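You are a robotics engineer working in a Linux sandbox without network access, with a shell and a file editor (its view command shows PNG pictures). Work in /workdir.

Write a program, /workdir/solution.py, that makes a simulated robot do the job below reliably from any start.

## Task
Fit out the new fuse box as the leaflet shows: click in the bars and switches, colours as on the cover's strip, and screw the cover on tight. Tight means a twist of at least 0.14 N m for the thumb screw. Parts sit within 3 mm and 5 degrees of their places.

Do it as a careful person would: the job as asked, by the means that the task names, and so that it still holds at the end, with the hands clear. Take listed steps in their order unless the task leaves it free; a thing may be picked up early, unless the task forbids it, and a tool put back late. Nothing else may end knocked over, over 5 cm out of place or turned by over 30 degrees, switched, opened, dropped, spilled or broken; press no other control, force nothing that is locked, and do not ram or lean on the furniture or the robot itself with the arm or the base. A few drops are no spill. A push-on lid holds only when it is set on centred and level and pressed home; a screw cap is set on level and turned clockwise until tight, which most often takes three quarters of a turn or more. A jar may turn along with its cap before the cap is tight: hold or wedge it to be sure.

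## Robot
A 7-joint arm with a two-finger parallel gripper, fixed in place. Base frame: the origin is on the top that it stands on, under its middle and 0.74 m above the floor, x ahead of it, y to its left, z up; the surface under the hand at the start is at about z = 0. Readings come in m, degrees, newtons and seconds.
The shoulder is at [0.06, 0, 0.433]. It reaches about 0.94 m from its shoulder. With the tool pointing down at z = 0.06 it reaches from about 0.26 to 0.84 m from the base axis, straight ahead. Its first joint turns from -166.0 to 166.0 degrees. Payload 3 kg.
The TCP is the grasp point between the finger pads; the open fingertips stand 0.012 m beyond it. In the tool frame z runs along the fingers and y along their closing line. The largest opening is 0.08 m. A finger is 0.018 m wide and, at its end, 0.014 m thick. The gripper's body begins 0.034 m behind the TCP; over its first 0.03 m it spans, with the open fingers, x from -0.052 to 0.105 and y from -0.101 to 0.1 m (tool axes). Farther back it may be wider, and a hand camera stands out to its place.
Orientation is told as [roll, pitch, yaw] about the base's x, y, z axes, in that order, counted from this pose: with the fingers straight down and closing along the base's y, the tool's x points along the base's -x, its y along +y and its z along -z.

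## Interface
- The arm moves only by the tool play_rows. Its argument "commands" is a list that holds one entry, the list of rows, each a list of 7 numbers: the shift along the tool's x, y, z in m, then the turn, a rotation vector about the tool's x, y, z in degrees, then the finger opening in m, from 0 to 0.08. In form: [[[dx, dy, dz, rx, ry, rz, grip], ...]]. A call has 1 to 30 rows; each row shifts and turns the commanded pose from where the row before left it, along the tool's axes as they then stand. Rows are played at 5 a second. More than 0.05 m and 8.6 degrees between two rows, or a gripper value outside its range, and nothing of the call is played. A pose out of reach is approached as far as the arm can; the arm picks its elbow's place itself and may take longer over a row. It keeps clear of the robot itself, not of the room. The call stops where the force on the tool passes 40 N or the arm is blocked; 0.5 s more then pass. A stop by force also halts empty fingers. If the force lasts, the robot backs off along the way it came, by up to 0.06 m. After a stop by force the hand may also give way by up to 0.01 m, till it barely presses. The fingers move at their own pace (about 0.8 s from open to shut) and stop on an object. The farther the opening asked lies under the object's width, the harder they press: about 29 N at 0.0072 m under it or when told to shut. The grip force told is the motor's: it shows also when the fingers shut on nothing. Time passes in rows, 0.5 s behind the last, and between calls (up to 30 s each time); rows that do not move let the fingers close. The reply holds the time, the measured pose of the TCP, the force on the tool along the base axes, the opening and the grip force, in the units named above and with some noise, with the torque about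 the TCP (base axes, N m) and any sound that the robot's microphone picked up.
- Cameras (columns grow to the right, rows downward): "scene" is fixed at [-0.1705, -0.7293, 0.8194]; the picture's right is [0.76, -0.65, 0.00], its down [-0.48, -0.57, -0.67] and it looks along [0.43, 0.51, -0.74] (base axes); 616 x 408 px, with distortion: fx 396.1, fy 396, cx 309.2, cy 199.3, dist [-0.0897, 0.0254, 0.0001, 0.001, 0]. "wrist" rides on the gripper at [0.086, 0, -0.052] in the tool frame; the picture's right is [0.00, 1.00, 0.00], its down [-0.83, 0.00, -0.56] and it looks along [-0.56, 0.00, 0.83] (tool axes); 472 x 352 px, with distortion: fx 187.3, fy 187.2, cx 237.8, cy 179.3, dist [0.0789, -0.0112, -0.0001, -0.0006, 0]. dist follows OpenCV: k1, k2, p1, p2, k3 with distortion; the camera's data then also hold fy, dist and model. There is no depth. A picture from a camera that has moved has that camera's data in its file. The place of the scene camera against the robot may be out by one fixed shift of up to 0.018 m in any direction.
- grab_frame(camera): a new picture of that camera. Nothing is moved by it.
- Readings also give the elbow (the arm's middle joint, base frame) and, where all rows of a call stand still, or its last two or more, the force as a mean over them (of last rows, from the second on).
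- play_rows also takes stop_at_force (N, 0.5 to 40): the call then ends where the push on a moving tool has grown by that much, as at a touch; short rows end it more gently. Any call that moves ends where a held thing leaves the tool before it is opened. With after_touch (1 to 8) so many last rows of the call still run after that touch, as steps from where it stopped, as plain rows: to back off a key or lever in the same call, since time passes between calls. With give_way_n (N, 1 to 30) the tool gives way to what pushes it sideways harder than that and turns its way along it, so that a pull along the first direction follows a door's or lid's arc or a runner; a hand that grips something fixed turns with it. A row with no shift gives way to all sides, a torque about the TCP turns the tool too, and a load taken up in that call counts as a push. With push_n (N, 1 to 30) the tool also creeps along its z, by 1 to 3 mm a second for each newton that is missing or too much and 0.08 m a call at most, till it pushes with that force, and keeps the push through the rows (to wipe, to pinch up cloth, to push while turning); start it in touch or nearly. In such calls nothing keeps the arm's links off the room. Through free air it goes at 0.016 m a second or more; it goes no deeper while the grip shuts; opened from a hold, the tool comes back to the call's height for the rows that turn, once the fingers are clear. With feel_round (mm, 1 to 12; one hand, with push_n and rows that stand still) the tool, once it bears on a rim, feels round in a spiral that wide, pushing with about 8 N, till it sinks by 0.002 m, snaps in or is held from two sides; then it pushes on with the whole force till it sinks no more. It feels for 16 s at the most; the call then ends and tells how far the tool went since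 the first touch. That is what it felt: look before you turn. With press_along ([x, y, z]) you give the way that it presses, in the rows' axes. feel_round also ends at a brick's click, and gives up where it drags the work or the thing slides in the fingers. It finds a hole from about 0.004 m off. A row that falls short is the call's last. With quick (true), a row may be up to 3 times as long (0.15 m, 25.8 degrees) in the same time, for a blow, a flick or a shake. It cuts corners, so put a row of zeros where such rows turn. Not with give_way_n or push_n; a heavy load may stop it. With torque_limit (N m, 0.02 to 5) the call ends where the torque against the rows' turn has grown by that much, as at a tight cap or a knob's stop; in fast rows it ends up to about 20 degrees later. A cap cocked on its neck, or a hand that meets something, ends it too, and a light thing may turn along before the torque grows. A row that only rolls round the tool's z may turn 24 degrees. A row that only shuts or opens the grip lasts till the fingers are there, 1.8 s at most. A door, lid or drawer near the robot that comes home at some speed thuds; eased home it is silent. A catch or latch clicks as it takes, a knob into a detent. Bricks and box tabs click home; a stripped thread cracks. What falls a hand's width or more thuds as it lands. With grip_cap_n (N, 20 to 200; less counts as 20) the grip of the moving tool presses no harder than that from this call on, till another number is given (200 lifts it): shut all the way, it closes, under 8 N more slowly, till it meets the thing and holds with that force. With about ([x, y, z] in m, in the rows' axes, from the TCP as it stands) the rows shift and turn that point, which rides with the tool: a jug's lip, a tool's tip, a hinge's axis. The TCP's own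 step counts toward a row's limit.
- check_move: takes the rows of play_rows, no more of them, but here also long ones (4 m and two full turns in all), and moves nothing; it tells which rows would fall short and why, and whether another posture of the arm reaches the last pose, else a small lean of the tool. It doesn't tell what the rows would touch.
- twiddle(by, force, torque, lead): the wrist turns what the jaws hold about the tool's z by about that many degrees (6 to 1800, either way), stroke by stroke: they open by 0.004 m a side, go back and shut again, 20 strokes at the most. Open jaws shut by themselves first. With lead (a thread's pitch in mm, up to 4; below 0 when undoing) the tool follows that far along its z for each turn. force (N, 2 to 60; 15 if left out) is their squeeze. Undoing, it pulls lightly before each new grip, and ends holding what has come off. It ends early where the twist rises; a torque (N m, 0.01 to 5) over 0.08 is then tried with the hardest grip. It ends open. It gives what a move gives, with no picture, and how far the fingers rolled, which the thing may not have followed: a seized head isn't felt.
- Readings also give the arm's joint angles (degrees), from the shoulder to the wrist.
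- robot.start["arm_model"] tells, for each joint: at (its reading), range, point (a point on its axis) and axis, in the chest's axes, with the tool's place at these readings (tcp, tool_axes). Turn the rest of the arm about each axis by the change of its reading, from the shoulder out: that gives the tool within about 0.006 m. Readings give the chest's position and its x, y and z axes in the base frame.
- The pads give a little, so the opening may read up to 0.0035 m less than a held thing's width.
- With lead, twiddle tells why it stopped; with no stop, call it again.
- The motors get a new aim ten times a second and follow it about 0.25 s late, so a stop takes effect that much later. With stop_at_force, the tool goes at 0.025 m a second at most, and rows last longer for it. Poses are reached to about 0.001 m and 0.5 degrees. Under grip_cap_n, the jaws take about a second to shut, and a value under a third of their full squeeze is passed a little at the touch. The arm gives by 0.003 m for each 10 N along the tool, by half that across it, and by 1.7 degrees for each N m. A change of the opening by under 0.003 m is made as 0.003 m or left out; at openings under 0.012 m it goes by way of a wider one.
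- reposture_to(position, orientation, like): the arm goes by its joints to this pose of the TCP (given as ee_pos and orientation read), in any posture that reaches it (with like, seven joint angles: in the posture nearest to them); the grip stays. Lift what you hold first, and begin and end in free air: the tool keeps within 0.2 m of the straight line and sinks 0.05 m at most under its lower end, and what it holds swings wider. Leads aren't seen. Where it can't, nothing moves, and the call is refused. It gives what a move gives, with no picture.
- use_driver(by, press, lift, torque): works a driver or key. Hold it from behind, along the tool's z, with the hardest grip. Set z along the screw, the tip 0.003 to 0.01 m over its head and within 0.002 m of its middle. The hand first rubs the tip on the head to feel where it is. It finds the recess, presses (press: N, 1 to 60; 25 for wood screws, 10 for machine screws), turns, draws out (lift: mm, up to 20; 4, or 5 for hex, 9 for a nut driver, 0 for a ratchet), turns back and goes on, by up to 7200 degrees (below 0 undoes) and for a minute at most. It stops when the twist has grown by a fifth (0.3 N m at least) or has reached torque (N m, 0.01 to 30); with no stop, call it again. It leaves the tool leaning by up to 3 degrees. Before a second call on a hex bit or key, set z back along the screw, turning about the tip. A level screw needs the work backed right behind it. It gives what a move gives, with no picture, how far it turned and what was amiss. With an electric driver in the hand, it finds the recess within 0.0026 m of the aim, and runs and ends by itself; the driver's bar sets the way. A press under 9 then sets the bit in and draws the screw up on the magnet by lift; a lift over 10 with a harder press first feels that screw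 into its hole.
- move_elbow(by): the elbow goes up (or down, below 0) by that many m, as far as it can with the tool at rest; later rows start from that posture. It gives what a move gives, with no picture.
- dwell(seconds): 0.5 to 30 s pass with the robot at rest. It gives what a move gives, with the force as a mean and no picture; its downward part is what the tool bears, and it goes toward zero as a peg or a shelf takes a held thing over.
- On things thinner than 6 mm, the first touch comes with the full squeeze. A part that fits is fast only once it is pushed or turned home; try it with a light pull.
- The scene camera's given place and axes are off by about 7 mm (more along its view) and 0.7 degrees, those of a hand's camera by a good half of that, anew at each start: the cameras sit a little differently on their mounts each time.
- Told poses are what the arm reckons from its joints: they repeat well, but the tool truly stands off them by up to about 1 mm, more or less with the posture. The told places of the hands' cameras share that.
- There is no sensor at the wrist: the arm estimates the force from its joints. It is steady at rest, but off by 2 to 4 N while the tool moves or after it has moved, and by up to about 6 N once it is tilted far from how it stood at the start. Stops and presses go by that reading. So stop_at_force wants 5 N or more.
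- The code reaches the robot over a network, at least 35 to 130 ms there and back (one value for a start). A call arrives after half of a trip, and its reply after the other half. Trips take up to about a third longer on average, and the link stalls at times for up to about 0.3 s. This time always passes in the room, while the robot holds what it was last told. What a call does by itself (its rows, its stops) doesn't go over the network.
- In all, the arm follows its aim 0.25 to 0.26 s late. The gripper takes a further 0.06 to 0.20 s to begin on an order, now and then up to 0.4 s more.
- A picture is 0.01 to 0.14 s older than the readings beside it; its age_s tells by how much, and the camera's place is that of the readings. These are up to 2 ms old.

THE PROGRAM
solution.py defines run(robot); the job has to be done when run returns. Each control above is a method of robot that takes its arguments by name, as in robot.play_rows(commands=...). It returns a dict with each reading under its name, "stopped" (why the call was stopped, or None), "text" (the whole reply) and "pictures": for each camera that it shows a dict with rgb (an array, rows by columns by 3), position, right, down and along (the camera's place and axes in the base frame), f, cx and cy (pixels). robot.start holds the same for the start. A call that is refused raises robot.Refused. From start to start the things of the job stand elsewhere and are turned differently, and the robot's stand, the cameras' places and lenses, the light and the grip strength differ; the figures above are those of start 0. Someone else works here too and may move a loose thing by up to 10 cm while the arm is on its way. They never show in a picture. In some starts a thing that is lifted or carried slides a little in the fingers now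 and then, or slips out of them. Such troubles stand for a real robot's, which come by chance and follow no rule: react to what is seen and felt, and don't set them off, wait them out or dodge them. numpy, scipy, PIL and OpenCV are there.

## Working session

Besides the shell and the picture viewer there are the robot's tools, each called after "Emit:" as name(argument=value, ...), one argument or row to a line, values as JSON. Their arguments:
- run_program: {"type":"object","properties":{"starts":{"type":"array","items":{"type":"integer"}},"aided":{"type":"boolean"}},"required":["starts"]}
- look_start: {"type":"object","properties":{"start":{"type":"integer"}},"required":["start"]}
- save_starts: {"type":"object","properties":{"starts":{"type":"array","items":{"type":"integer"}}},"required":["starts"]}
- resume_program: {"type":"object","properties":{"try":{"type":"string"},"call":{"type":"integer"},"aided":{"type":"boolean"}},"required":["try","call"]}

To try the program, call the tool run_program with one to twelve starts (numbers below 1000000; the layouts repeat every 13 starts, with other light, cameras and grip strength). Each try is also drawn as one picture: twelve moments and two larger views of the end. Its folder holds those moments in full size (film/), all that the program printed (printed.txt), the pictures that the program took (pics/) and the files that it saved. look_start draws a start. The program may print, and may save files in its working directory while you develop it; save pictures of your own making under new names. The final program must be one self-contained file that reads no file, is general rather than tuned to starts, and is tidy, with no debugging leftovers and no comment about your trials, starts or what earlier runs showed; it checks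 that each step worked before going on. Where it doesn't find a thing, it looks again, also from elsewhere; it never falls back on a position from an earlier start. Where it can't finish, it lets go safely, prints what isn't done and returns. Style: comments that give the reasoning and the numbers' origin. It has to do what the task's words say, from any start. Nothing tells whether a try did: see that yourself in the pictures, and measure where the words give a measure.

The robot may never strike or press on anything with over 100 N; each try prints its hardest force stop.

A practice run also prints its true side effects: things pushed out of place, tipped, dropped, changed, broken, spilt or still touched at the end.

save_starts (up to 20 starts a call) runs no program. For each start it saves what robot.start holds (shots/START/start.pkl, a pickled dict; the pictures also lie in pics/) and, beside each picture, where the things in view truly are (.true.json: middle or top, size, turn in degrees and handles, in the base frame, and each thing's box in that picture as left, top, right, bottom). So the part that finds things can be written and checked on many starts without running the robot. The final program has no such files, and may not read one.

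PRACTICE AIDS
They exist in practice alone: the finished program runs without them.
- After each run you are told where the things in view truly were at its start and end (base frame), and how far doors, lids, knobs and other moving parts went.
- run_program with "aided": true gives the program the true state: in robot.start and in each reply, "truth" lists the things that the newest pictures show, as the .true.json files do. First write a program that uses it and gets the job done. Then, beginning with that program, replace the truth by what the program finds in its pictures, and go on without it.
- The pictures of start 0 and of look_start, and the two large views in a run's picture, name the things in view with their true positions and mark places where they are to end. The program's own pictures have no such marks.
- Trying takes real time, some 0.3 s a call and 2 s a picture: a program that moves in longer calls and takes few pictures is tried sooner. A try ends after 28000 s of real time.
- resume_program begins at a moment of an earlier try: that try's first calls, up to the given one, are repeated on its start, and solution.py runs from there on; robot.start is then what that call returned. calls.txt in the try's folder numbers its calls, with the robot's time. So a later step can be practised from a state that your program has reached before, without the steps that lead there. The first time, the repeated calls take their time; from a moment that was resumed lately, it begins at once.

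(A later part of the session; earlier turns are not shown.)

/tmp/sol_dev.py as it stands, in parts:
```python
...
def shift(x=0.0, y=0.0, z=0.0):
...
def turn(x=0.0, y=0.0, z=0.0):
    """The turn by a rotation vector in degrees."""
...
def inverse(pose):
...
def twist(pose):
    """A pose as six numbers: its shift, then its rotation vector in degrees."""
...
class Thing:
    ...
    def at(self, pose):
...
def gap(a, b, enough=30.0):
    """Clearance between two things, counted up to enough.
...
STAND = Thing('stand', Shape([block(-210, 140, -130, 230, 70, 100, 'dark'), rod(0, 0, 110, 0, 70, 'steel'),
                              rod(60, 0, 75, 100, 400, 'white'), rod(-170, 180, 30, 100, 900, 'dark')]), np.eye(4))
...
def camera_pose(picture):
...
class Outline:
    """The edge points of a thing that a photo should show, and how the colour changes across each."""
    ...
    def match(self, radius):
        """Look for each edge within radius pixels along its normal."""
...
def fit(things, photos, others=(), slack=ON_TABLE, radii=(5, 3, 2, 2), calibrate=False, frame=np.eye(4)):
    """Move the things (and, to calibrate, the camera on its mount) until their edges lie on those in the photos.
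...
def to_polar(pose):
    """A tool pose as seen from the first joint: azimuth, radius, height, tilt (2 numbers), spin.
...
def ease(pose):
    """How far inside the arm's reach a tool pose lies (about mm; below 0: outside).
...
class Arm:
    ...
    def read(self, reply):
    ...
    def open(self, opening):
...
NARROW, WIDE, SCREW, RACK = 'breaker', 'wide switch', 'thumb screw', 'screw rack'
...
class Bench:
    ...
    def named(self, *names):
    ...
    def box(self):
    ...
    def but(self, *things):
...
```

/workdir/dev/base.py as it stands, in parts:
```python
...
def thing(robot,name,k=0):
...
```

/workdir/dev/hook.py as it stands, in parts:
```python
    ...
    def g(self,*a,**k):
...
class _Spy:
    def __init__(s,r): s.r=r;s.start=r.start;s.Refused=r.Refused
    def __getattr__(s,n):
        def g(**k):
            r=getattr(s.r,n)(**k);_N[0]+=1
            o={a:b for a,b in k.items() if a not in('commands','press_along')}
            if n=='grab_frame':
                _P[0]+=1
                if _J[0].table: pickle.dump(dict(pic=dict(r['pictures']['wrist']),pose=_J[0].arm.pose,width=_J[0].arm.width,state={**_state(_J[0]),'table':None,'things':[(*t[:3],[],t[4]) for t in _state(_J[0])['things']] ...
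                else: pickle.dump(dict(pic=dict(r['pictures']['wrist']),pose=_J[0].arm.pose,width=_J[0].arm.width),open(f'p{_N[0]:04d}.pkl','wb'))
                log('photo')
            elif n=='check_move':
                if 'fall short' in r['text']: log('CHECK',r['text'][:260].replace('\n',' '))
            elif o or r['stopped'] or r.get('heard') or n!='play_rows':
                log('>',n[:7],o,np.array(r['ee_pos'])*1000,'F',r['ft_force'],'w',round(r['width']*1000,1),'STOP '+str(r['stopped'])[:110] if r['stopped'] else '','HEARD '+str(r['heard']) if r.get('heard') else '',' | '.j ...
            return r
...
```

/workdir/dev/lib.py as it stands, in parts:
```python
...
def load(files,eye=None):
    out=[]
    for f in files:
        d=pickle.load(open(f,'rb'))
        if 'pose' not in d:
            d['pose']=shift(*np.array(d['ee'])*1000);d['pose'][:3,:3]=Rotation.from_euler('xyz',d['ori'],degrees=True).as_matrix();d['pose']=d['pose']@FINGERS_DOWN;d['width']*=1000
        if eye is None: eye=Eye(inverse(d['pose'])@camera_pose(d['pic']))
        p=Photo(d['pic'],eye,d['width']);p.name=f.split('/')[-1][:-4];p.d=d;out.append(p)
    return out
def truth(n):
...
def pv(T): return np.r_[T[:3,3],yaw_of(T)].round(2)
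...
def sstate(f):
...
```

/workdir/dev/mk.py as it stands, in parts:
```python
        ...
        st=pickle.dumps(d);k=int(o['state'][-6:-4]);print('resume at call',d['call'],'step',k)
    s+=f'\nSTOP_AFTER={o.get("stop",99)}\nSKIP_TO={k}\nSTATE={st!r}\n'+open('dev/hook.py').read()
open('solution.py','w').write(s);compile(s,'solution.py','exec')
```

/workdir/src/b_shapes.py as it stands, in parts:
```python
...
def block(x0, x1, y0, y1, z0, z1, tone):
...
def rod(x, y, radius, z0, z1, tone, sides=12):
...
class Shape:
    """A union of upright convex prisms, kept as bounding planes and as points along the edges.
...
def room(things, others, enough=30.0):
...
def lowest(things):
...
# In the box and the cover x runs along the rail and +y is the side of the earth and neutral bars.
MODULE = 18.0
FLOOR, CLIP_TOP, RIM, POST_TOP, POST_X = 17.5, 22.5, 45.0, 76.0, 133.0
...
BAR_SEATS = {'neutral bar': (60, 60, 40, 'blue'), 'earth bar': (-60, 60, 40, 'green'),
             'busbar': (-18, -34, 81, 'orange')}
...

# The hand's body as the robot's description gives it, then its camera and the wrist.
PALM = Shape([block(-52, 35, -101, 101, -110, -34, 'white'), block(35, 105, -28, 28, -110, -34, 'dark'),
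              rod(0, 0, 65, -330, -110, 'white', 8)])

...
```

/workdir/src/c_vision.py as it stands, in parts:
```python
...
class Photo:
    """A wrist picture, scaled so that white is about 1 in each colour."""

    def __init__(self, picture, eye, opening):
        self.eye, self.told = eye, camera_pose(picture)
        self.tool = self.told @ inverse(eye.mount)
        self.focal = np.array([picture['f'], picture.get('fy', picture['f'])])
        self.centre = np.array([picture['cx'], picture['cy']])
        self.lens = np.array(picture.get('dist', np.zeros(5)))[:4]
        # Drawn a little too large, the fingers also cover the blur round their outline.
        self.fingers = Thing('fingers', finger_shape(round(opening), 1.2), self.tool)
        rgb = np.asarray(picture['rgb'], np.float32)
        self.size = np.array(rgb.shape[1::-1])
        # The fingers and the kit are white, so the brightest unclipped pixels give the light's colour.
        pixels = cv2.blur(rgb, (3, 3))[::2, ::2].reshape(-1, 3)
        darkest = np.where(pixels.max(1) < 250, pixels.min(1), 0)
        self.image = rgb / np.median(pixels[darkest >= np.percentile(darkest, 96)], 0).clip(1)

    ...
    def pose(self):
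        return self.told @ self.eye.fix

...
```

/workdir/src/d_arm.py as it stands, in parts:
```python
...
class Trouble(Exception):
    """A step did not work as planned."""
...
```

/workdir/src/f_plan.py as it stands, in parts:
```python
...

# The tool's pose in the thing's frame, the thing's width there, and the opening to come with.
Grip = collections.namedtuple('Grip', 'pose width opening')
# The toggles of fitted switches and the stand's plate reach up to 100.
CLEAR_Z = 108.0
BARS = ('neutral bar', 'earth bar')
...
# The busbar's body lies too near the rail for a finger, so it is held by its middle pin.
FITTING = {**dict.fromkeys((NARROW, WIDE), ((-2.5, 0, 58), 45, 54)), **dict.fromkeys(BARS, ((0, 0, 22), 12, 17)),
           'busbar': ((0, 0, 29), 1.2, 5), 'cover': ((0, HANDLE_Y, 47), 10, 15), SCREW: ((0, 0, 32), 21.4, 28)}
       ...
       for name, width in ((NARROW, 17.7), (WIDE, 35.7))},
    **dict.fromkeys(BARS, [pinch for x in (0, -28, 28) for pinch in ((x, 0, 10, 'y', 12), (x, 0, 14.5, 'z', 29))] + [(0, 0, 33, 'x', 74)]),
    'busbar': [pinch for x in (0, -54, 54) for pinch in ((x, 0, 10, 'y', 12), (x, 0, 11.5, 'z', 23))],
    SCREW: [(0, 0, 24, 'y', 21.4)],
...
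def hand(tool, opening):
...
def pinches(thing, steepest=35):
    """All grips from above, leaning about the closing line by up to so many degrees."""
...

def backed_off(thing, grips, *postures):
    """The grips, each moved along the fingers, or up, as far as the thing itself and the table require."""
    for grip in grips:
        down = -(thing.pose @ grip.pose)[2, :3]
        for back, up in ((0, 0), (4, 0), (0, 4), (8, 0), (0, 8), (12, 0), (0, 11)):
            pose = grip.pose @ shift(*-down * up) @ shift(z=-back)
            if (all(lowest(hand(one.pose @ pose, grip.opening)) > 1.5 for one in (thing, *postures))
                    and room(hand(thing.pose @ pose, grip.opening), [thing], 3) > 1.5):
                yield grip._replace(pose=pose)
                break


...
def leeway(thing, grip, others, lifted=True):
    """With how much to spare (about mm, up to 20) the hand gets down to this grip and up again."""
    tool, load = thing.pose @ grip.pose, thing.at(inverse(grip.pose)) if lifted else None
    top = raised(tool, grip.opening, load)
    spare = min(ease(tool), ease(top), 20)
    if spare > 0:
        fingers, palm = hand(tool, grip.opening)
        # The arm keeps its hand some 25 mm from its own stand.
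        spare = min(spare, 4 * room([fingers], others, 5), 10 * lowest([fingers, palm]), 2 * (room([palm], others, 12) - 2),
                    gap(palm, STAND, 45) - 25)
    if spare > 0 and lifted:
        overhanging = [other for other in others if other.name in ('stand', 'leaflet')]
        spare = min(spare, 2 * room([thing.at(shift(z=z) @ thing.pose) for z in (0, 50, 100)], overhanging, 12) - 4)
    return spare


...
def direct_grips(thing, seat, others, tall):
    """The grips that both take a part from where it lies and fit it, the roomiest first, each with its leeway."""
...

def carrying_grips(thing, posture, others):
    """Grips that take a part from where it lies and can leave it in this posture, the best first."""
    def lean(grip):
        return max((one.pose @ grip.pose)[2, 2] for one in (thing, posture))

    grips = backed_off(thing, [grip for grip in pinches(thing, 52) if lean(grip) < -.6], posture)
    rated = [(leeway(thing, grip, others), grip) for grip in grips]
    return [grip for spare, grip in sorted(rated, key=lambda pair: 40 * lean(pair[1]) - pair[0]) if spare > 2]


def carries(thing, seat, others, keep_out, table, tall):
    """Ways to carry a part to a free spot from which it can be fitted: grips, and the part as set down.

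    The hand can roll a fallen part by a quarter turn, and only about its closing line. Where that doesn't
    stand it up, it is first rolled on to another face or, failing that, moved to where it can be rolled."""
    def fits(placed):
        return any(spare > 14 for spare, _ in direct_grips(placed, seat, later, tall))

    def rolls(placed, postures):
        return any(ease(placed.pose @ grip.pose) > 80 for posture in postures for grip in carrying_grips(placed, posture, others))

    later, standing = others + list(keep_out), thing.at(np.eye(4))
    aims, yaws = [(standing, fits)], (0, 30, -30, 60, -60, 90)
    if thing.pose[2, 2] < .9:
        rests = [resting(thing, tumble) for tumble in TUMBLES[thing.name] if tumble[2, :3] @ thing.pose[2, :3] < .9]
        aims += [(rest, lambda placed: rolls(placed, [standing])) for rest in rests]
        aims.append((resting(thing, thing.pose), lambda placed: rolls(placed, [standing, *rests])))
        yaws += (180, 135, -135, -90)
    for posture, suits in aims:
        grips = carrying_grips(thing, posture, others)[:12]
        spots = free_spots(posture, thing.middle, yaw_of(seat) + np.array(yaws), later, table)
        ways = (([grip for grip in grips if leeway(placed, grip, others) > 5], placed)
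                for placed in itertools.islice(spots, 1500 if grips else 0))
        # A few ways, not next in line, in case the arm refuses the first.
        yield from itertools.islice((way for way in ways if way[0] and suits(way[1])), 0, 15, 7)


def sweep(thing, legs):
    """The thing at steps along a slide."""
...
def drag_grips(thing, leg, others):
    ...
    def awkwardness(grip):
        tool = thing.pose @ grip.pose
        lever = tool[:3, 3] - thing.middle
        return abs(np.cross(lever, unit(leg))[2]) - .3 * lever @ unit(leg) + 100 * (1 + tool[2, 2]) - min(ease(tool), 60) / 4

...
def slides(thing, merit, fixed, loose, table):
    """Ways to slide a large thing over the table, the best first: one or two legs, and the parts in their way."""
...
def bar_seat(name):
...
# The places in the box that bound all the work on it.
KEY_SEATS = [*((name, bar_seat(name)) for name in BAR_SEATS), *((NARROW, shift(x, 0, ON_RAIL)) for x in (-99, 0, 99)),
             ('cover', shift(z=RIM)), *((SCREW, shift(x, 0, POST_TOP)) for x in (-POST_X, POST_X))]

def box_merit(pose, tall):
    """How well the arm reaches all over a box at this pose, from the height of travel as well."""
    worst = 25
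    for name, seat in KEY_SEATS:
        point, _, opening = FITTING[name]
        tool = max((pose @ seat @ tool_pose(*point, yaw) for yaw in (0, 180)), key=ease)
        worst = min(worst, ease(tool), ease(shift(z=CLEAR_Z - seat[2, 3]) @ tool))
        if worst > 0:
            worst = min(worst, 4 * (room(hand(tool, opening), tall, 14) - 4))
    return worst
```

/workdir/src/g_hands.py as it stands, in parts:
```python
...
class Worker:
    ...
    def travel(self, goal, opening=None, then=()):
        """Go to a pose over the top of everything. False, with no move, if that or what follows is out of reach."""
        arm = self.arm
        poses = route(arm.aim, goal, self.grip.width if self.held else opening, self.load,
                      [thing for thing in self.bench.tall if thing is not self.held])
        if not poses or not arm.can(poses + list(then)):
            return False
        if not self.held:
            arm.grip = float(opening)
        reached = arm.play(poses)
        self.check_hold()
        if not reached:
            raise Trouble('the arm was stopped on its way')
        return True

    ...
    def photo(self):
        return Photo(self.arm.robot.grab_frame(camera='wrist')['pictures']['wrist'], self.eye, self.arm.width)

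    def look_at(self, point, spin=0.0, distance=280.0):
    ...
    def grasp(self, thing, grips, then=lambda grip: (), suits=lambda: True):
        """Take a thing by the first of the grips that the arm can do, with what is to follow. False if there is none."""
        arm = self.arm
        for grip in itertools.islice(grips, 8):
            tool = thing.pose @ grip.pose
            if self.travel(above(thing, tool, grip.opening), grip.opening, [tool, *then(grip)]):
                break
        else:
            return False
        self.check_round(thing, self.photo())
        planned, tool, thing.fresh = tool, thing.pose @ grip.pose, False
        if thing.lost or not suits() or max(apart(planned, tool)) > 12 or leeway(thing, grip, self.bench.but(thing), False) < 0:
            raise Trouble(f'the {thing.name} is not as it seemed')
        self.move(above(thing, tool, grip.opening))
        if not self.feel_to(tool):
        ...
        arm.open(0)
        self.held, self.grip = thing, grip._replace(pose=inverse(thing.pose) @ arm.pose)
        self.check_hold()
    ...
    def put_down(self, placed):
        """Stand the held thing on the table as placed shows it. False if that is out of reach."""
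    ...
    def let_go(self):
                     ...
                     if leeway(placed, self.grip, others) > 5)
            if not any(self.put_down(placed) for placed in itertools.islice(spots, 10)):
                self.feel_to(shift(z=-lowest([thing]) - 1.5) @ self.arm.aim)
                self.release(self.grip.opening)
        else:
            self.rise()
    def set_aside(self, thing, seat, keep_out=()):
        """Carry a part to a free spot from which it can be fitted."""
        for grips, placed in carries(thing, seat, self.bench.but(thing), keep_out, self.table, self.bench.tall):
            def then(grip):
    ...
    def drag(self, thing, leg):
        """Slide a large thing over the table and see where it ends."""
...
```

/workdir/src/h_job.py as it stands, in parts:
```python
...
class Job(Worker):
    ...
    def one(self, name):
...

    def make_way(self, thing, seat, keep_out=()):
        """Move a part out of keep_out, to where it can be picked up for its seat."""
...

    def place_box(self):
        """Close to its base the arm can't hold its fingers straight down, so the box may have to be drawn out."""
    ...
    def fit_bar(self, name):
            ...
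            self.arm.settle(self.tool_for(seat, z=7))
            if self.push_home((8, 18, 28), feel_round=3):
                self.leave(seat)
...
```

```bash
cd /workdir/dev && cat > t18.py <<'EOF'
from lib import *
for run in ('015_start12','015_start2','013_start11'):
  fs=sorted(glob.glob(f'/workdir/runs/{run}/p[0-9]*.pkl'))
  s=pickle.load(open(sorted(glob.glob(f'/workdir/runs/{run}/s0*.pkl'))[-1],'rb'));print(run,'mount',twist(s['mount']))
  for f in fs[::2][:16]:
    d=pickle.load(open(f,'rb'));M=inverse(d['pose'])@camera_pose(d['pic'])
    print(f[-9:],M[:3,3],twist(inverse(s['mount'])@M)[3:],'world diff',camera_pose(d['pic'])[:3,3]-(d['pose']@s['mount'])[:3,3],pv(d['pose']).round())
EOF
python t18.py
```

```text
015_start12 mount [ 86.6    0.5  -52.   -26.79 -26.8   87.1 ]
p0002.pkl [ 85.8    0.4  -52.13] [-0.02  0.01 -0.05] world diff [-0.02  0.79 -0.22] [  1. 416. 340. -82.]
p0006.pkl [ 86.35   0.56 -51.76] [ 0.    0.02 -0.14] world diff [ 0.02  0.13 -0.32] [ 296.  348.  340. -124.]
p0010.pkl [ 86.71   0.66 -52.36] [ 0.01  0.01 -0.11] world diff [0.01 0.17 0.37] [ 468.  101.  339. -166.]
p0014.pkl [ 86.77   0.82 -51.78] [-0.05 -0.03 -0.06] world diff [-0.07  0.4  -0.13] [ 431. -197.  340.  152.]
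p0018.pkl [ 87.04  -0.09 -51.88] [-0.01 -0.06 -0.15] world diff [-0.71  0.22  0.07] [ 204. -394.  340.  110.]
p0024.pkl [ 86.55  -0.33 -52.1 ] [ 0.02  0.   -0.08] world diff [-0.47  0.69  0.1 ] [374. 266. 238.  31.]
p0030.pkl [ 86.82   0.24 -52.35] [-0.01  0.05 -0.  ] world diff [-0.31 -0.12  0.35] [321. 260. 220. 151.]
p0036.pkl [ 85.81   0.24 -52.05] [-0.02  0.03  0.01] world diff [0.15 0.82 0.05] [379.   7. 201. -82.]
p0042.pkl [ 85.77  -0.08 -52.15] [ 0.01 -0.03 -0.09] world diff [0.15 1.   0.15] [571. 216. 201. -63.]
p0049.pkl [ 86.32  -0.46 -51.95] [-0.03  0.06 -0.05] world diff [-0.53  0.85 -0.05] [-18. 309. 179.  16.]
p0060.pkl [ 85.95  -0.35 -51.96] [-0.03  0.04 -0.01] world diff [-0.2   1.05  0.02] [ 33. 426. 144. -27.]
p0074.pkl [ 86.55   0.54 -52.05] [-0.03  0.01 -0.1 ] world diff [0.04 0.04 0.05] [ 401.  310.  131. -177.]
p0092.pkl [ 86.18  -0.61 -51.95] [ 0.01 -0.03 -0.05] world diff [-0.76  0.91 -0.05] [199. 415. 120.  19.]
p0101.pkl [ 86.03  -0.74 -52.45] [ 0.05  0.01 -0.07] world diff [-0.65  1.2   0.45] [281. 304.  49.   4.]
p0116.pkl [ 86.17  -0.64 -52.1 ] [-0.04 -0.   -0.05] world diff [-0.5   1.11  0.1 ] [281. 304.  48.   4.]
015_start2 mount [ 86.51  -0.6  -52.15 -26.75 -26.71  86.98]
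p0002.pkl [ 87.16  -0.03 -51.49] [-0.04  0.05 -0.22] world diff [-0.44 -0.94 -0.33] [  1. 416. 340. -82.]
p0006.pkl [ 86.93  -0.07 -51.93] [-0.04 -0.03 -0.07] world diff [-0.71 -0.1  -0.02] [ 294.  349.  340. -124.]
p0010.pkl [ 86.38  -0.65 -51.75] [-0.04 -0.13 -0.17] world diff [-0.04 -0.06 -0.42] [ 468.  101.  340. -166.]
p0014.pkl [ 86.25  -0.28 -52.25] [-0.06 -0.1  -0.13] world diff [ 0.39  0.15 -0.02] [ 430. -197.  340.  152.]
p0018.pkl [ 86.     0.07 -52.14] [-0.15 -0.17 -0.06] world diff [ 0.79 -0.19 -0.22] [ 204. -395.  341.  110.]
p0024.pkl [ 86.41   0.52 -51.75] [-0.17  0.03 -0.04] world diff [ 0.18 -1.11 -0.4 ] [570. 221. 238.  14.]
p0030.pkl [ 86.11  -0.61 -52.25] [-0.07 -0.02 -0.1 ] world diff [ 0.27 -0.29  0.1 ] [519. 232. 219. 134.]
p0037.pkl [ 86.79   0.28 -52.1 ] [-0.04  0.12  0.03] world diff [-0.55 -0.74 -0.05] [676. 434. 179. -54.]
013_start11 mount [ 86.7   -0.1  -51.8  -26.82 -26.81  87.04]
p0102.pkl [ 86.96   0.09 -51.85] [-0.04 -0.02 -0.01] world diff [-0.28 -0.17  0.05] [ 207.  350.  201. -113.]
p0111.pkl [ 86.82  -0.09 -51.72] [ 0.04 -0.01 -0.08] world diff [-0.09 -0.1  -0.05] [ 180.  391.  127. -130.]
p0125.pkl [ 86.57   0.36 -52.1 ] [0.06 0.06 0.  ] world diff [-0.2  -0.43  0.31] [198. 456. 176. -40.]
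p0139.pkl [ 86.37   0.47 -52.03] [0.04 0.   0.02] world diff [-0.6  -0.35 -0.07] [ 98. 450. 126. -25.]
p0153.pkl [ 85.94   0.37 -52.1 ] [ 0.02  0.02 -0.01] world diff [-0.71 -0.53  0.3 ] [274. 305. 130.   5.]
p0166.pkl [ 86.27   0.33 -52.15] [-0.01 -0.04 -0.09] world diff [-0.48 -0.37  0.35] [356. 421. 119.  -7.]
p0175.pkl [ 86.17   0.35 -51.95] [ 0.05  0.01 -0.08] world diff [-0.5  -0.49  0.16] [324. 217.  52.   5.]
p0193.pkl [ 86.74  -0.21 -52.15] [-0.02  0.01  0.04] world diff [-0.01 -0.11  0.35] [ 555.  129.  200. -165.]
p0202.pkl [ 86.6  -0.1 -52.1] [-0.05 -0.05 -0.02] world diff [0.1 0.  0.3] [ 424.  259.  165. -175.]
p0217.pkl [ 87.04  -0.36 -52.3 ] [-0.04  0.01 -0.06] world diff [-0.28 -0.33  0.5 ] [ 594.  272.  120. -168.]
p0229.pkl [ 86.64  -0.82 -52.15] [-0.    0.08 -0.01] world diff [ 0.01 -0.72  0.35] [581. 291. 120. 176.]
p0241.pkl [ 86.58  -0.62 -52.1 ] [ 0.05  0.01 -0.01] world diff [ 0.01 -0.53  0.3 ] [576. 295. 120. 168.]
p0250.pkl [ 86.84  -0.1  -52.05] [ 0.05  0.05 -0.04] world diff [-0.14 -0.01  0.25] [ 388.  255.  112. -176.]
```

```bash
cd /workdir/dev && cat > t18.py <<'EOF'
from lib import *
for run,n in (('015_start12',12),('015_start2',2),('010_start13',0),('010_start16',3),('010_start20',7)):
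  fs=sorted(glob.glob(f'/workdir/runs/{run}/p[0-9]*.pkl'))[:15]
  for mode in ('cam','tool'):
    ph=load(fs);eye=ph[0].eye
    if mode=='tool':
        for p in ph:
            p.tool[:3,3]=p.d['pose'][:3,3];p.told=p.tool@eye.mount
    T=truth(n);th=[t.at(t.pose) for t in T if t.name in('box','cover',WIDE,NARROW)];T=[t for t in T if t.name in('box','cover',WIDE,NARROW)]
    fit(th[:1] if th[0].name=='box' else [t for t in th if t.name=='box'],ph,[STAND],radii=(8,5,3,2,2,2),calibrate=True)
    s,c=fit(th,ph,[STAND],radii=(4,3,2,2),calibrate=True)
    e=np.array([(a.pose-b.pose)[:2,3] for a,b in zip(th,T)])
    res=[]
    for p in ph:
        for t in th:
            o=Outline(p,t,[x for x in th if x is not t])
            if len(o.points): o.match(2);res+=list(o.offsets[o.found&o.strong])
    print(run,mode,'share',(s@c/c.sum()).round(3),'mad',np.mean(np.minimum(np.abs(res),.7)).round(4),'err mean',e.mean(0),'sd',e.std(0),twist(eye.fix))
EOF
OMP_NUM_THREADS=1 python t18.py
```

```text
015_start12 cam share 0.897 mad 0.3018 err mean [-0.51  0.07] sd [0.34 0.3 ] [-1.33  2.05  3.88 -0.3   0.74  0.03]
015_start12 tool share 0.897 mad 0.2993 err mean [-0.15 -0.15] sd [0.35 0.27] [-1.76  1.63  3.48 -0.28  0.76 -0.  ]
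015_start2 cam share 0.829 mad 0.3658 err mean [-0.07 -1.2 ] sd [0.45 0.61] [-3.21 -0.92 -2.12  0.18  0.24  0.18]
015_start2 tool share 0.828 mad 0.3661 err mean [ 0.03 -0.66] sd [0.47 0.63] [-3.38 -0.1  -2.25  0.16  0.24  0.19]Traceback (most recent call last):
  File "/workdir/dev/t18.py", line 5, in <module>
    ph=load(fs);eye=ph[0].eye
                    ~~^^^
IndexError: list index out of range
```

```bash
cd /workdir && python - <<'EOF'
import re
def sub(f,a,b,n=1):
    s=open(f).read();assert s.count(a)>=1,(f,a);open(f,'w').write(s.replace(a,b) if n==0 else s.replace(a,b,n))
sub('src/c_vision.py','''    def __init__(self, picture, eye, opening):
        self.eye, self.told = eye, camera_pose(picture)
        self.tool = self.told @ inverse(eye.mount)
''','''    def __init__(self, picture, eye, tcp, opening):
        # The camera's told place strays from the tool's by up to 1 mm with the posture. Moves count from
        # the tool's, so that is used, with the camera's axes, which are told more finely.
        self.eye, self.tool = eye, camera_pose(picture) @ inverse(eye.mount)
        self.tool[:3, 3] = tcp
''')
sub('src/c_vision.py','return self.told @ self.eye.fix','return self.tool @ self.eye.mount @ self.eye.fix')
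sub('src/g_hands.py','''        return Photo(self.arm.robot.grab_frame(camera='wrist')['pictures']['wrist'], self.eye, self.arm.width)
''','''        arm = self.arm
        arm.read(arm.robot.grab_frame(camera='wrist'))
        return Photo(arm.reply['pictures']['wrist'], self.eye, arm.pose[:3, 3], arm.width)
''')
sub('dev/lib.py',"p=Photo(d['pic'],eye,d['width'])","p=Photo(d['pic'],eye,d['pose'][:3,3],d['width'])")
sub('dev/hook.py',"                _P[0]+=1\n","                _P[0]+=1;_J[0].arm.read(r)\n")
f='src/f_plan.py'
sub(f,'''# The tool's pose in the thing's frame, the thing's width there, and the opening to come with.
Grip = collections.namedtuple('Grip', 'pose width opening')
''','''# The tool's pose in the thing's frame, the thing's width there, and the opening to come with.
# A light part turns square to the jaws as they shut, so they may come askew: by so much, in the tool's frame.
Grip = collections.namedtuple('Grip', 'pose width opening skew', defaults=[np.eye(4)])
''')
sub(f,"((0, 0, 22), 12, 17))","((0, 0, 22), 12, 15))")
sub(f,'''[pinch for x in (0, -28, 28) for pinch in ((x, 0, 10, 'y', 12), (x, 0, 14.5, 'z', 29))] + [(0, 0, 33, 'x', 74)]),
    'busbar': [pinch for x in (0, -54, 54) for pinch in ((x, 0, 10, 'y', 12), (x, 0, 11.5, 'z', 23))],''',
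'''[pinch for x in (0, -32, 32) for pinch in ((x, 0, 10, 'y', 12), (x, 0, 14.5, 'z', 29))] + [(0, 0, 33, 'x', 74)]),
    'busbar': [pinch for x in (0, -36, 36, -72, 72) for pinch in ((x, 0, 10, 'y', 12), (x, 0, 11.5, 'z', 23))]
    + [(x, 0, 23, 'y', 1.2) for x in range(-54, 55, MODULE)],''')
sub('src/b_shapes.py','MODULE = 18.0','MODULE = 18')
sub(f,'''def backed_off(thing, grips, *postures):
    """The grips, each moved along the fingers, or up, as far as the thing itself and the table require."""
    for grip in grips:
        down = -(thing.pose @ grip.pose)[2, :3]
        for back, up in ((0, 0), (4, 0), (0, 4), (8, 0), (0, 8), (12, 0), (0, 11)):
            pose = grip.pose @ shift(*-down * up) @ shift(z=-back)
            if (all(lowest(hand(one.pose @ pose, grip.opening)) > 1.5 for one in (thing, *postures))
                    and room(hand(thing.pose @ pose, grip.opening), [thing], 3) > 1.5):
                yield grip._replace(pose=pose)
                break
''','''def skewed(thing, grips):
    """The grips with the jaws turned 20 degrees about the vertical, or tipped by 12."""
    for grip in grips:
        up = (thing.pose @ grip.pose)[2, :3]
        for skew in (20 * up, -20 * up, *np.cross((12 * up, -12 * up), (0, 1, 0))):
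            yield grip._replace(skew=turn(*skew), opening=min(grip.opening + 8, 80))


def backed_off(thing, grips, *postures):
    """The grips, each moved along the fingers, or up, as far as the thing itself and the table require."""
    for grip in grips:
        down = -(thing.pose @ grip.pose)[2, :3]
        for back, up in ((0, 0), (4, 0), (0, 4), (8, 0), (0, 8), (12, 0), (0, 11)):
            offset = shift(*-down * up) @ shift(z=-back)
            tools = [thing.pose @ grip.pose @ grip.skew @ offset] + [one.pose @ grip.pose @ offset for one in postures]
            if all(lowest(hand(tool, grip.opening)) > 1.5 for tool in tools) and room(hand(tools[0], grip.opening), [thing], 3) > 1.5:
                yield grip._replace(pose=grip.pose @ offset, skew=inverse(offset) @ grip.skew @ offset)
                break
''')
sub(f,'''    tool, load = thing.pose @ grip.pose, thing.at(inverse(grip.pose)) if lifted else None
''','''    tool, load = thing.pose @ grip.pose @ grip.skew, thing.at(inverse(grip.pose)) if lifted else None
''')
sub(f,'''def carrying_grips(thing, posture, others):
    """Grips that take a part from where it lies and can leave it in this posture, the best first."""
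    def lean(grip):
        return max((one.pose @ grip.pose)[2, 2] for one in (thing, posture))

    grips = backed_off(thing, [grip for grip in pinches(thing, 52) if lean(grip) < -.6], posture)
    rated = [(leeway(thing, grip, others), grip) for grip in grips]
    return [grip for spare, grip in sorted(rated, key=lambda pair: 40 * lean(pair[1]) - pair[0]) if spare > 2]
''','''def carrying_grips(thing, posture, others, askew=False):
    """Grips that take a part from where it lies and can leave it in this posture, the best first."""
    def lean(grip):
        return max((one.pose @ grip.pose)[2, 2] for one in (thing, posture))

    def awkwardness(spare, grip):
        # A part held far from its middle tends to swing.
        return 40 * lean(grip) - spare + np.linalg.norm(grip.pose[:3, 3] - thing.shape.middle) / 5

    grips = [grip for grip in pinches(thing, 52) if lean(grip) < -.6]
    rated = [(leeway(thing, grip, others), grip) for grip in backed_off(thing, skewed(thing, grips) if askew else grips, posture)]
    return [grip for spare, grip in sorted(rated, key=lambda pair: awkwardness(*pair)) if spare > 2]
''')
sub(f,'''    for posture, suits in aims:
        grips = carrying_grips(thing, posture, others)[:12]
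''','''    for askew, (posture, suits) in itertools.product((False, True), aims):
        grips = carrying_grips(thing, posture, others, askew)[:12]
''')
sub(f,"if leeway(placed, grip, others) > 5], placed)","if leeway(placed, grip._replace(skew=np.eye(4)), others) > 5], placed)")
f='src/g_hands.py'
sub(f,'''            tool = thing.pose @ grip.pose
            if self.travel(above''','''            tool = thing.pose @ grip.pose @ grip.skew
            if self.travel(above''')
sub(f,"planned, tool, thing.fresh = tool, thing.pose @ grip.pose, False","planned, tool, thing.fresh = tool, thing.pose @ grip.pose @ grip.skew, False")
sub(f,"self.held, self.grip = thing, grip._replace(pose=inverse(thing.pose) @ arm.pose)","self.held, self.grip = thing, Grip(grip.pose @ inverse(tool) @ arm.pose, grip.width, grip.opening)")
sub('src/h_job.py','feel_round=3','feel_round=2')
EOF
cat > dev/t17.py <<'EOF'
from lib import *
for f,nm in (('015_start2/s03','neutral bar'),('015_start12/s05','busbar'),('015_start12/s03','neutral bar')):
    b,tb=sstate(f'/workdir/runs/{f}.pkl');t=b.named(nm)[0];o=b.but(t);t0=time.time()
    for askew in (0,1):
        G=carrying_grips(t,t.at(np.eye(4)),o,askew)
        print(f,askew,len(G),round(time.time()-t0,1),[(round(leeway(t,g,o)),g.pose[:3,3].round().tolist(),to_polar(t.pose@g.pose@g.skew)[3:].round().tolist(),g.width) for g in G[:3]])
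    w=next(carries(t,b.box.pose@bar_seat(nm),o,(),tb,b.tall),None);print(w and pv(w[1].pose),round(time.time()-t0,1))
EOF
cd dev; OMP_NUM_THREADS=1 python t17.py
```

```text
015_start2/s03 0 0 0.3 []
015_start2/s03 1 0 0.9 []
None 1.5
015_start12/s05 0 22 1.5 [(11, [36.0, 0.0, 27.0], [5.0, 2.0, -68.0], 1.2), (14, [54.0, 0.0, 27.0], [0.0, 0.0, -66.0], 1.2), (14, [54.0, 0.0, 27.0], [5.0, 2.0, -66.0], 1.2)]
015_start12/s05 1 31 6.1 [(11, [18.0, 0.0, 27.0], [5.0, 0.0, -90.0], 1.2), (14, [36.0, 0.0, 27.0], [5.0, 0.0, -88.0], 1.2), (17, [54.0, 0.0, 27.0], [-4.0, -3.0, 134.0], 1.2)]
[336.31 395.79   0.     3.54] 7.8
015_start12/s03 0 33 0.4 [(20, [-0.0, -0.0, 37.0], [-0.0, 0.0, 6.0], 74), (20, [-0.0, -0.0, 37.0], [0.0, -5.0, 6.0], 74), (20, [0.0, 0.0, 37.0], [-0.0, 5.0, 6.0], 74)]
015_start12/s03 1 78 1.6 [(20, [-0.0, -0.0, 37.0], [-0.0, 0.0, 26.0], 74), (20, [-0.0, -0.0, 37.0], [0.0, 0.0, -14.0], 74), (20, [-0.0, -0.0, 37.0], [2.0, -5.0, 26.0], 74)]
[ 32.97 426.4    0.    63.56] 2.1
```

```bash
cd /workdir/dev && cat > t17.py <<'EOF'
from lib import *
b,tb=sstate(f'/workdir/runs/015_start2/s03.pkl');t=b.named('neutral bar')[0];o=b.but(t)
G=pinches(t,52);G=G+list(skewed(t,G));G=list(backed_off(t,G,t.at(np.eye(4))));R=[]
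for g in G:
    tool=t.pose@g.pose@g.skew;f,p=hand(tool,g.opening);e=ease(tool)
    if e>-5: R.append((round(e),round(lowest([p])),min((round(gap(p,x)),x.name) for x in o),min((round(gap(f,x)),x.name) for x in o),g.pose[:3,3].round().tolist(),to_polar(tool)[3:].round().tolist(),g.width))
for r in sorted(R,key=lambda r:-min(r[0],r[1],r[2][0]))[:14]: print(r)
print([pv(x.pose) for x in b.named('leaflet','earth bar')])
EOF
OMP_NUM_THREADS=1 python t17.py; ls ../runs/015_start2/p0*|head -30|tr '\n' ' '
```

```text
(8, 32, (1, 'leaflet'), (2, 'leaflet'), [35.0, 0.0, 18.0], [4.0, -20.0, 191.0], 12)
(0, 14, (-1, 'leaflet'), (-1, 'leaflet'), [35.0, 0.0, 18.0], [10.0, -17.0, 31.0], 12)
(15, 4, (-1, 'leaflet'), (-1, 'leaflet'), [35.0, 0.0, 17.0], [13.0, -21.0, 31.0], 12)
(12, 14, (-1, 'leaflet'), (2, 'leaflet'), [35.0, 0.0, 18.0], [4.0, -20.0, 11.0], 12)
(28, 4, (-1, 'earth bar'), (4, 'earth bar'), [35.0, 0.0, 17.0], [5.0, -25.0, 11.0], 12)
(8, 26, (-3, 'earth bar'), (4, 'earth bar'), [35.0, 0.0, 17.0], [5.0, -25.0, 191.0], 12)
(-4, 27, (6, 'earth bar'), (6, 'earth bar'), [34.0, 0.0, 22.0], [-5.0, -15.0, 32.0], 12)
(8, 20, (-6, 'earth bar'), (1, 'earth bar'), [36.0, 0.0, 17.0], [6.0, -29.0, 191.0], 12)
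(-2, 15, (-10, 'earth bar'), (-2, 'earth bar'), [5.0, 0.0, 17.0], [6.0, -34.0, 190.0], 12)
(8, 15, (-10, 'earth bar'), (-3, 'earth bar'), [37.0, 0.0, 17.0], [7.0, -34.0, 191.0], 12)
(8, 11, (-13, 'earth bar'), (-3, 'earth bar'), [32.0, -0.0, 18.0], [7.0, -39.0, 191.0], 12)
(-3, 8, (-14, 'earth bar'), (-3, 'earth bar'), [-0.0, -0.0, 21.0], [8.0, -44.0, 190.0], 12)
(8, 5, (-17, 'earth bar'), (-5, 'earth bar'), [32.0, -0.0, 18.0], [8.0, -44.0, 191.0], 12)
(8, 3, (-18, 'earth bar'), (-5, 'earth bar'), [32.0, -0.0, 21.0], [9.0, -49.0, 191.0], 12)
[array([ 780.15,   29.46,    0.  , -131.84]), array([ 777.32,  225.06,    0.  , -130.36])]
../runs/015_start2/p0002.pkl ../runs/015_start2/p0004.pkl ../runs/015_start2/p0006.pkl ../runs/015_start2/p0008.pkl ../runs/015_start2/p0010.pkl ../runs/015_start2/p0012.pkl ../runs/015_start2/p0014.pkl ../runs/015_start2/p0016.pkl ../runs/015_start2/p0018.pkl ../runs/015_start2/p0021.pkl ../runs/015_start2/p0024.pkl ../runs/015_start2/p0027.pkl ../runs/015_start2/p0030.pkl ../runs/015_start2/p0034.pkl ../runs/015_start2/p0037.pkl 
```

Emit:
look_start(
  start=2,
)

```text
clock: 0.0
ee_pos: [0.3732, 0.3789, 0.3368]
orientation: [0.0, -0.1, 0.0]
ft_force: [0.0, 0.0, 0.0]
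ft_torque: [0.0, 0.0, 0.0]
width: 0.0799
grasp_force: 0.0
joint angles: [49.1, -2.2, 1.3, 136.4, 0.0, 45.8, 50.4]
elbow: [0.1052, 0.0541, 0.752]
chest position: [-0.0, -0.0001, 0.4328]
chest axes: [[1.0, 0.0, 0.0], [0.0, 1.0, 0.0], [0.0, 0.0, 1.0]]
pictures: runs/016_start2/pics/000_scene.png, runs/016_start2/pics/000_wrist.png
```

View /workdir/runs/016_start2/pics/000_scene.png

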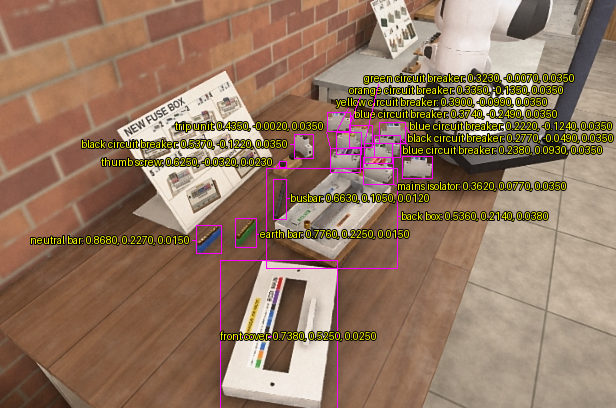

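```bash
cd /workdir && ls runs/013_start11/film | head -30; python - <<'EOF'
import cv2,glob,numpy as np
fs=sorted(glob.glob('/workdir/runs/013_start11/film/*.png'))[:12]
print(cv2.imread(fs[0]).shape)
ims=[cv2.imread(f) for f in fs]
h,w=ims[0].shape[:2]
ims=[cv2.resize(i,(w,h)) for i in ims]
cv2.imwrite('/workdir/v/a.png',np.vstack([np.hstack(ims[k:k+3]) for k in (1,4)]))
EOF
```

```text
00_0s.png
01_45s.png
02_68s.png
03_113s.png
04_141s.png
05_171s.png
06_204s.png
07_246s.png
08_295s.png
09_346s.png
10_407s.png
11_479s.png
(400, 640, 3)
```

View /workdir/v/a.png

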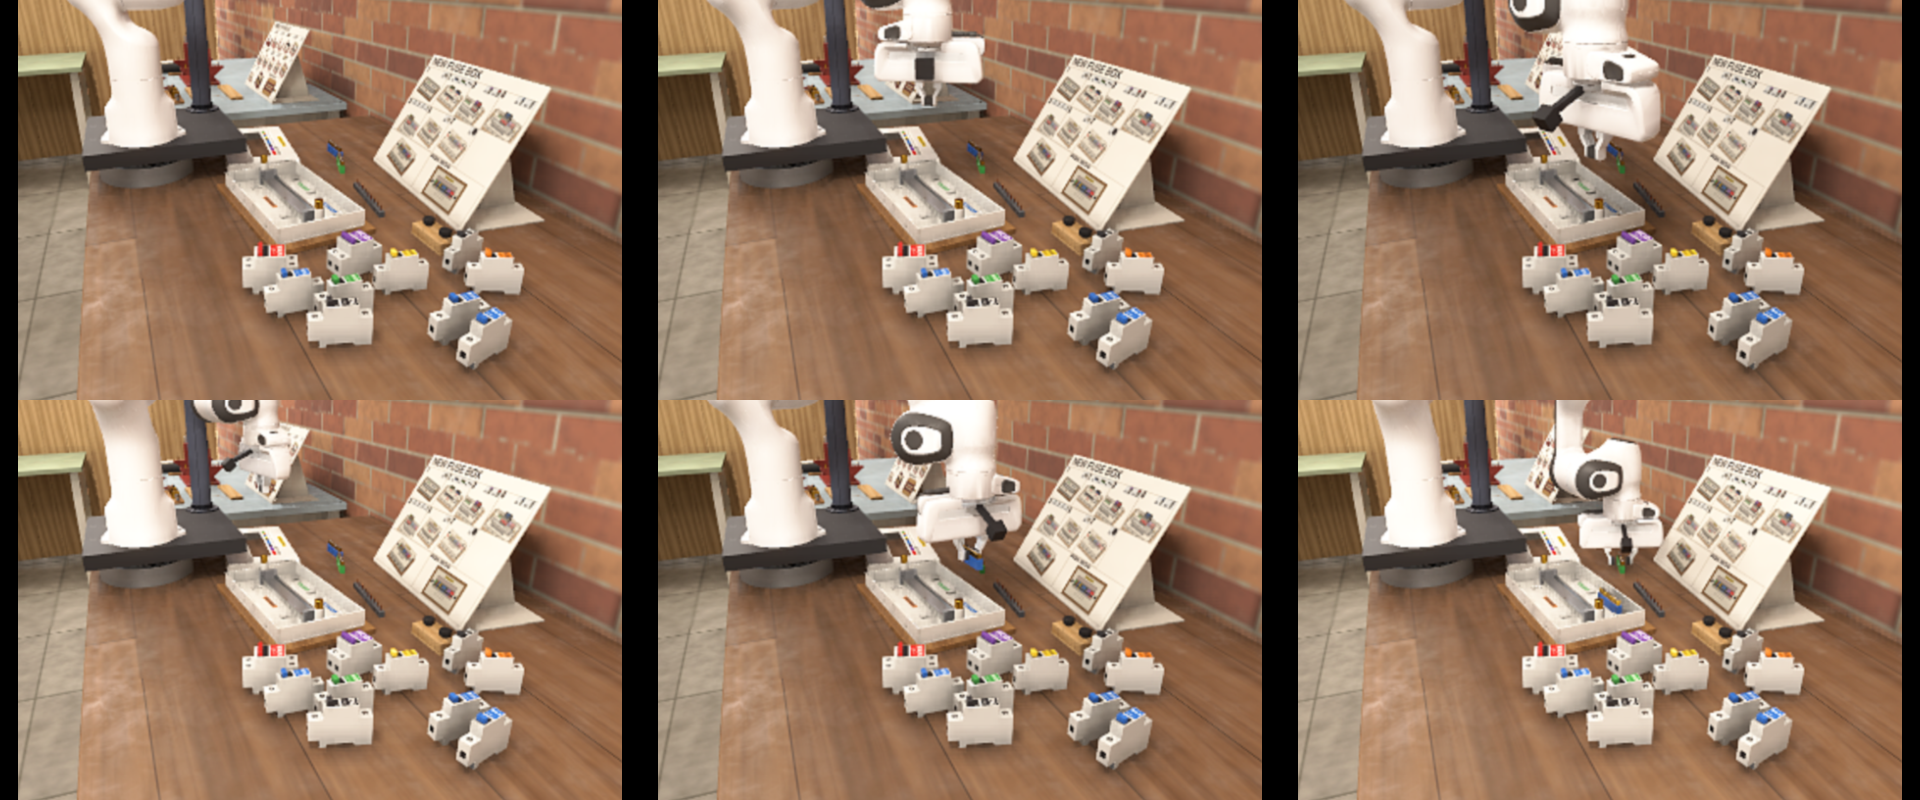

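```bash
cd /workdir && cat > dev/ed.py <<'EOF'
def sub(f,a,b,n=1):
    f='/workdir/'+(f if '/' in f else {'a':'src/a_geom.py','b':'src/b_shapes.py','c':'src/c_vision.py','d':'src/d_arm.py','e':'src/e_bench.py','f':'src/f_plan.py','g':'src/g_hands.py','h':'src/h_job.py'}[f])
    s=open(f).read();assert s.count(a)>=1,(f,a);open(f,'w').write(s.replace(a,b) if n==0 else s.replace(a,b,n))
def between(f,a,b,new):
    f='/workdir/'+(f if '/' in f else {'a':'src/a_geom.py','b':'src/b_shapes.py','c':'src/c_vision.py','d':'src/d_arm.py','e':'src/e_bench.py','f':'src/f_plan.py','g':'src/g_hands.py','h':'src/h_job.py'}[f])
    s=open(f).read();i=s.index(a);j=s.index(b,i) if b else len(s);open(f,'w').write(s[:i]+new+s[j:])
EOF
cd dev && python - <<'EOF'
from ed import *
sub('b','''# The hand's body as the robot's description gives it, then its camera and the wrist.
PALM = Shape([block(-52, 35, -101, 101, -110, -34, 'white'), block(35, 105, -28, 28, -110, -34, 'dark'),
              rod(0, 0, 65, -330, -110, 'white', 8)])''','''# The hand's body within the bounds that the robot's description gives, its camera, and the wrist.
PALM = Shape([block(-32, 32, -101, 101, -110, -34, 'white'), block(-52, 105, -28, 28, -110, -34, 'dark'),
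              rod(0, 0, 65, -330, -110, 'white', 8)])''')
sub('g','''        """Carry a part to a free spot from which it can be fitted."""
''','''        """Carry a part to a free spot from which it can be fitted. False if there is no way."""
''')
sub('g','''                self.put_down(placed)
                return
        raise Trouble(f'there is no way to move the {thing.name} to a free spot')
''','''                return self.put_down(placed)
        return False
''')
sub('f','''def box_merit(''','''def usual_seat(thing):
    return next(seat for name, seat in KEY_SEATS if name == thing.name.replace(WIDE, NARROW))


def box_merit(''')
sub('f',"for x in (-99, 0, 99))","for x in (0, -99, 99))")
between('h','    def make_way(','    def place_box','''    def make_way(self, thing, seat, keep_out=(), insist=True):
        """Move a part out of keep_out, to where it can be picked up for its seat."""
        bench = self.bench
        loose = [other for other in bench.named(*BAR_SEATS, NARROW, WIDE) if other is not thing and not other.lost]
        fixed = bench.but(thing, *loose)

        def merit(pose):
            clear = room([thing.at(pose)], keep_out, 16) > 15
            return max((spare for spare, _ in direct_grips(thing.at(pose), seat, fixed, bench.tall) if clear), default=0)

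        if thing.name == 'cover':
            return self.slide(thing, merit, fixed, loose, keep_out)
        if self.set_aside(thing, seat, keep_out):
            return None
        # A part that is hemmed in needs its neighbours moved first.
        for (grip, *_), _ in carries(thing, seat, fixed, keep_out, self.table, bench.tall) if insist else ():
            space = hand(thing.pose @ grip.pose @ grip.skew, grip.opening)
            for other in loose:
                if room(space, [other]) < 6:
                    self.make_way(other, bench.box.pose @ usual_seat(other), [*keep_out, *space], False)
            return self.make_way(thing, seat, keep_out, False)
        raise Trouble(f'there is no way to move the {thing.name} to a free spot')

    def slide(self, thing, merit, fixed, loose, keep_out=()):
        for legs, in_the_way in slides(thing, merit, fixed, loose, self.table):
            path = sweep(thing, legs)
            goal = (path[-1] if thing.name == 'box' else keep_out[-1] if keep_out else self.bench.box).pose
            for other in in_the_way:
                if room([other], path, 13) < 12:
                    self.make_way(other, goal @ usual_seat(other), [*path, *keep_out])
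            ends = thing.middle + np.cumsum(legs, 0)
            for end in ends:
                self.drag(thing, (end - thing.middle) * (1, 1, 0))
            return
        raise Trouble(f'there is no room to slide the {thing.name}')

''')
EOF
cat > t17.py <<'EOF'
from lib import *
for f,nm in (('015_start2/s03','neutral bar'),):
  for drop in ((),('earth bar',)):
    b,tb=sstate(f'/workdir/runs/{f}.pkl');t=b.named(nm)[0];o=b.but(t,*b.named(*drop));t0=time.time()
    for askew in (0,1):
        G=carrying_grips(t,t.at(np.eye(4)),o,askew)
        print(f,askew,len(G),round(time.time()-t0,1),[(round(leeway(t,g,o)),g.pose[:3,3].round().tolist(),to_polar(t.pose@g.pose@g.skew)[3:].round().tolist(),g.width) for g in G[:3]])
    w=next(carries(t,b.box.pose@bar_seat(nm),o,(),tb,b.tall),None);print(w and pv(w[1].pose),round(time.time()-t0,1))
EOF
OMP_NUM_THREADS=1 python t17.py
```

```text
015_start2/s03 0 0 0.2 []
015_start2/s03 1 1 0.7 [(4, [35.0, 0.0, 17.0], [5.0, -25.0, 191.0], 12)]
[749.65 106.45   0.   160.53] 1.4
015_start2/s03 0 0 0.1 []
015_start2/s03 1 5 0.7 [(8, [36.0, 0.0, 17.0], [6.0, -29.0, 191.0], 12), (8, [37.0, 0.0, 17.0], [7.0, -34.0, 191.0], 12), (4, [35.0, 0.0, 17.0], [5.0, -25.0, 191.0], 12)]
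[ 749.65  166.45    0.   -109.47] 1.4
```

```bash
cd /workdir && python dev/mk.py state=runs/015_start12/s05.pkl
```

```text
resume at call 122 step 5
```

Emit:
resume_program(
  try="015_start12",
  call=122,
)

```text
start 12: the program crashed; ended at 256 s after 5 calls; force stops 2, the hardest at 40 N; side effects: none; picture: runs/017_start12/film.png
truly, at the start (base frame, m): back box middle [0.345, 0.247, 0.038], turned 4.0 degrees; front cover middle [-0.03, 0.273, 0.025], turned -6.0 degrees; busbar middle [0.336, 0.425, 0.012], turned -15.0 degrees; earth bar middle [0.199, 0.415, 0.015], turned 19.0 degrees; neutral bar middle [0.033, 0.426, 0.015], turned 10.0 degrees; mains isolator middle [0.589, 0.214, 0.035], turned -16.0 degrees; trip unit middle [0.587, 0.318, 0.035], turned -10.0 degrees; black circuit breaker middle [0.684, 0.34, 0.035], turned 1.0 degrees; blue circuit breaker middle [0.59, 0.086, 0.035], turned -18.0 degrees; blue circuit breaker middle [0.819, 0.39, 0.035], turned -19.0 degrees; black circuit breaker middle [0.69, 0.109, 0.035], turned 7.0 degrees; yellow circuit breaker middle [0.645, 0.339, 0.035], turned -3.0 degrees; blue circuit breaker middle [0.797, 0.195, 0.035], turned 31.0 degrees; orange circuit breaker middle [0.724, 0.318, 0.035], turned -8.0 degrees; green circuit breaker middle [0.704, 0.219, 0.035], turned -13.0 degrees; thumb screw middle [0.481, 0.437, 0.023], turned -23.0 degrees
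truly, at the end (base frame, m): back box middle [0.344, 0.247, 0.038], turned 4.0 degrees; front cover middle [-0.03, 0.273, 0.025], turned -6.0 degrees; busbar middle [0.336, 0.425, 0.012], turned -15.0 degrees; earth bar middle [0.281, 0.303, 0.033], turned 4.0 degrees; neutral bar middle [0.4, 0.311, 0.033], turned 4.0 degrees; mains isolator middle [0.589, 0.214, 0.035], turned -16.0 degrees; trip unit middle [0.587, 0.318, 0.035], turned -10.0 degrees; black circuit breaker middle [0.684, 0.34, 0.035], turned 1.0 degrees; blue circuit breaker middle [0.59, 0.086, 0.035], turned -18.0 degrees; blue circuit breaker middle [0.819, 0.39, 0.035], turned -19.0 degrees; black circuit breaker middle [0.69, 0.109, 0.035], turned 7.0 degrees; yellow circuit breaker middle [0.645, 0.339, 0.035], turned -3.0 degrees; blue circuit breaker middle [0.797, 0.195, 0.035], turned 31.0 degrees; orange circuit breaker middle [0.724, 0.318, 0.035], turned -8.0 degrees; green circuit breaker middle [0.704, 0.219, 0.035], turned -13.0 degrees; thumb screw middle [0.481, 0.437, 0.023], turned -23.0 degrees
^^^^^^^^
  File "solution.py", line 1698, in g
    r=f(self,*a,**k)
  File "solution.py", line 1366, in grasp
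    self.check_round(thing, self.photo())
                            ~~~~~~~~~~^^
  File "solution.py", line 1265, in photo
    arm.read(arm.robot.grab_frame(camera='wrist'))
             ~~~~~~~~~~~~~~~~~~~~^^^^^^^^^^^^^^^^
  File "solution.py", line 1724, in g
    _P[0]+=1;_J[0].arm.read(r)
             ~~~~~~~~~~~~~~^^^
  File "solution.py", line 720, in read
    self.pose = shift(*np.array(reply['ee_pos']) * 1000)
                                ~~~~~^^^^^^^^^^
KeyError: 'ee_pos'

Traceback (most recent call last):
  File "solution.py", line 1783, in run
    log('END photos',_P[0],'cpu',round(time.process_time()-_T0),'clock',_J[0].arm.reply['clock'])
                                                                        ~~~~~~~~~~~~~~~^^^^^^^^^
KeyError: 'clock'
```

```bash
cd /workdir/dev && python - <<'EOF'
from ed import *
sub('g','''        arm.read(arm.robot.grab_frame(camera='wrist'))
        return Photo(arm.reply['pictures']['wrist'], self.eye''','''        return Photo(arm.robot.grab_frame(camera='wrist')['pictures']['wrist'], self.eye''')
sub('dev/hook.py',";_J[0].arm.read(r)","")
EOF
cd ..; python dev/mk.py state=runs/015_start12/s05.pkl
```

```text
resume at call 122 step 5
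```

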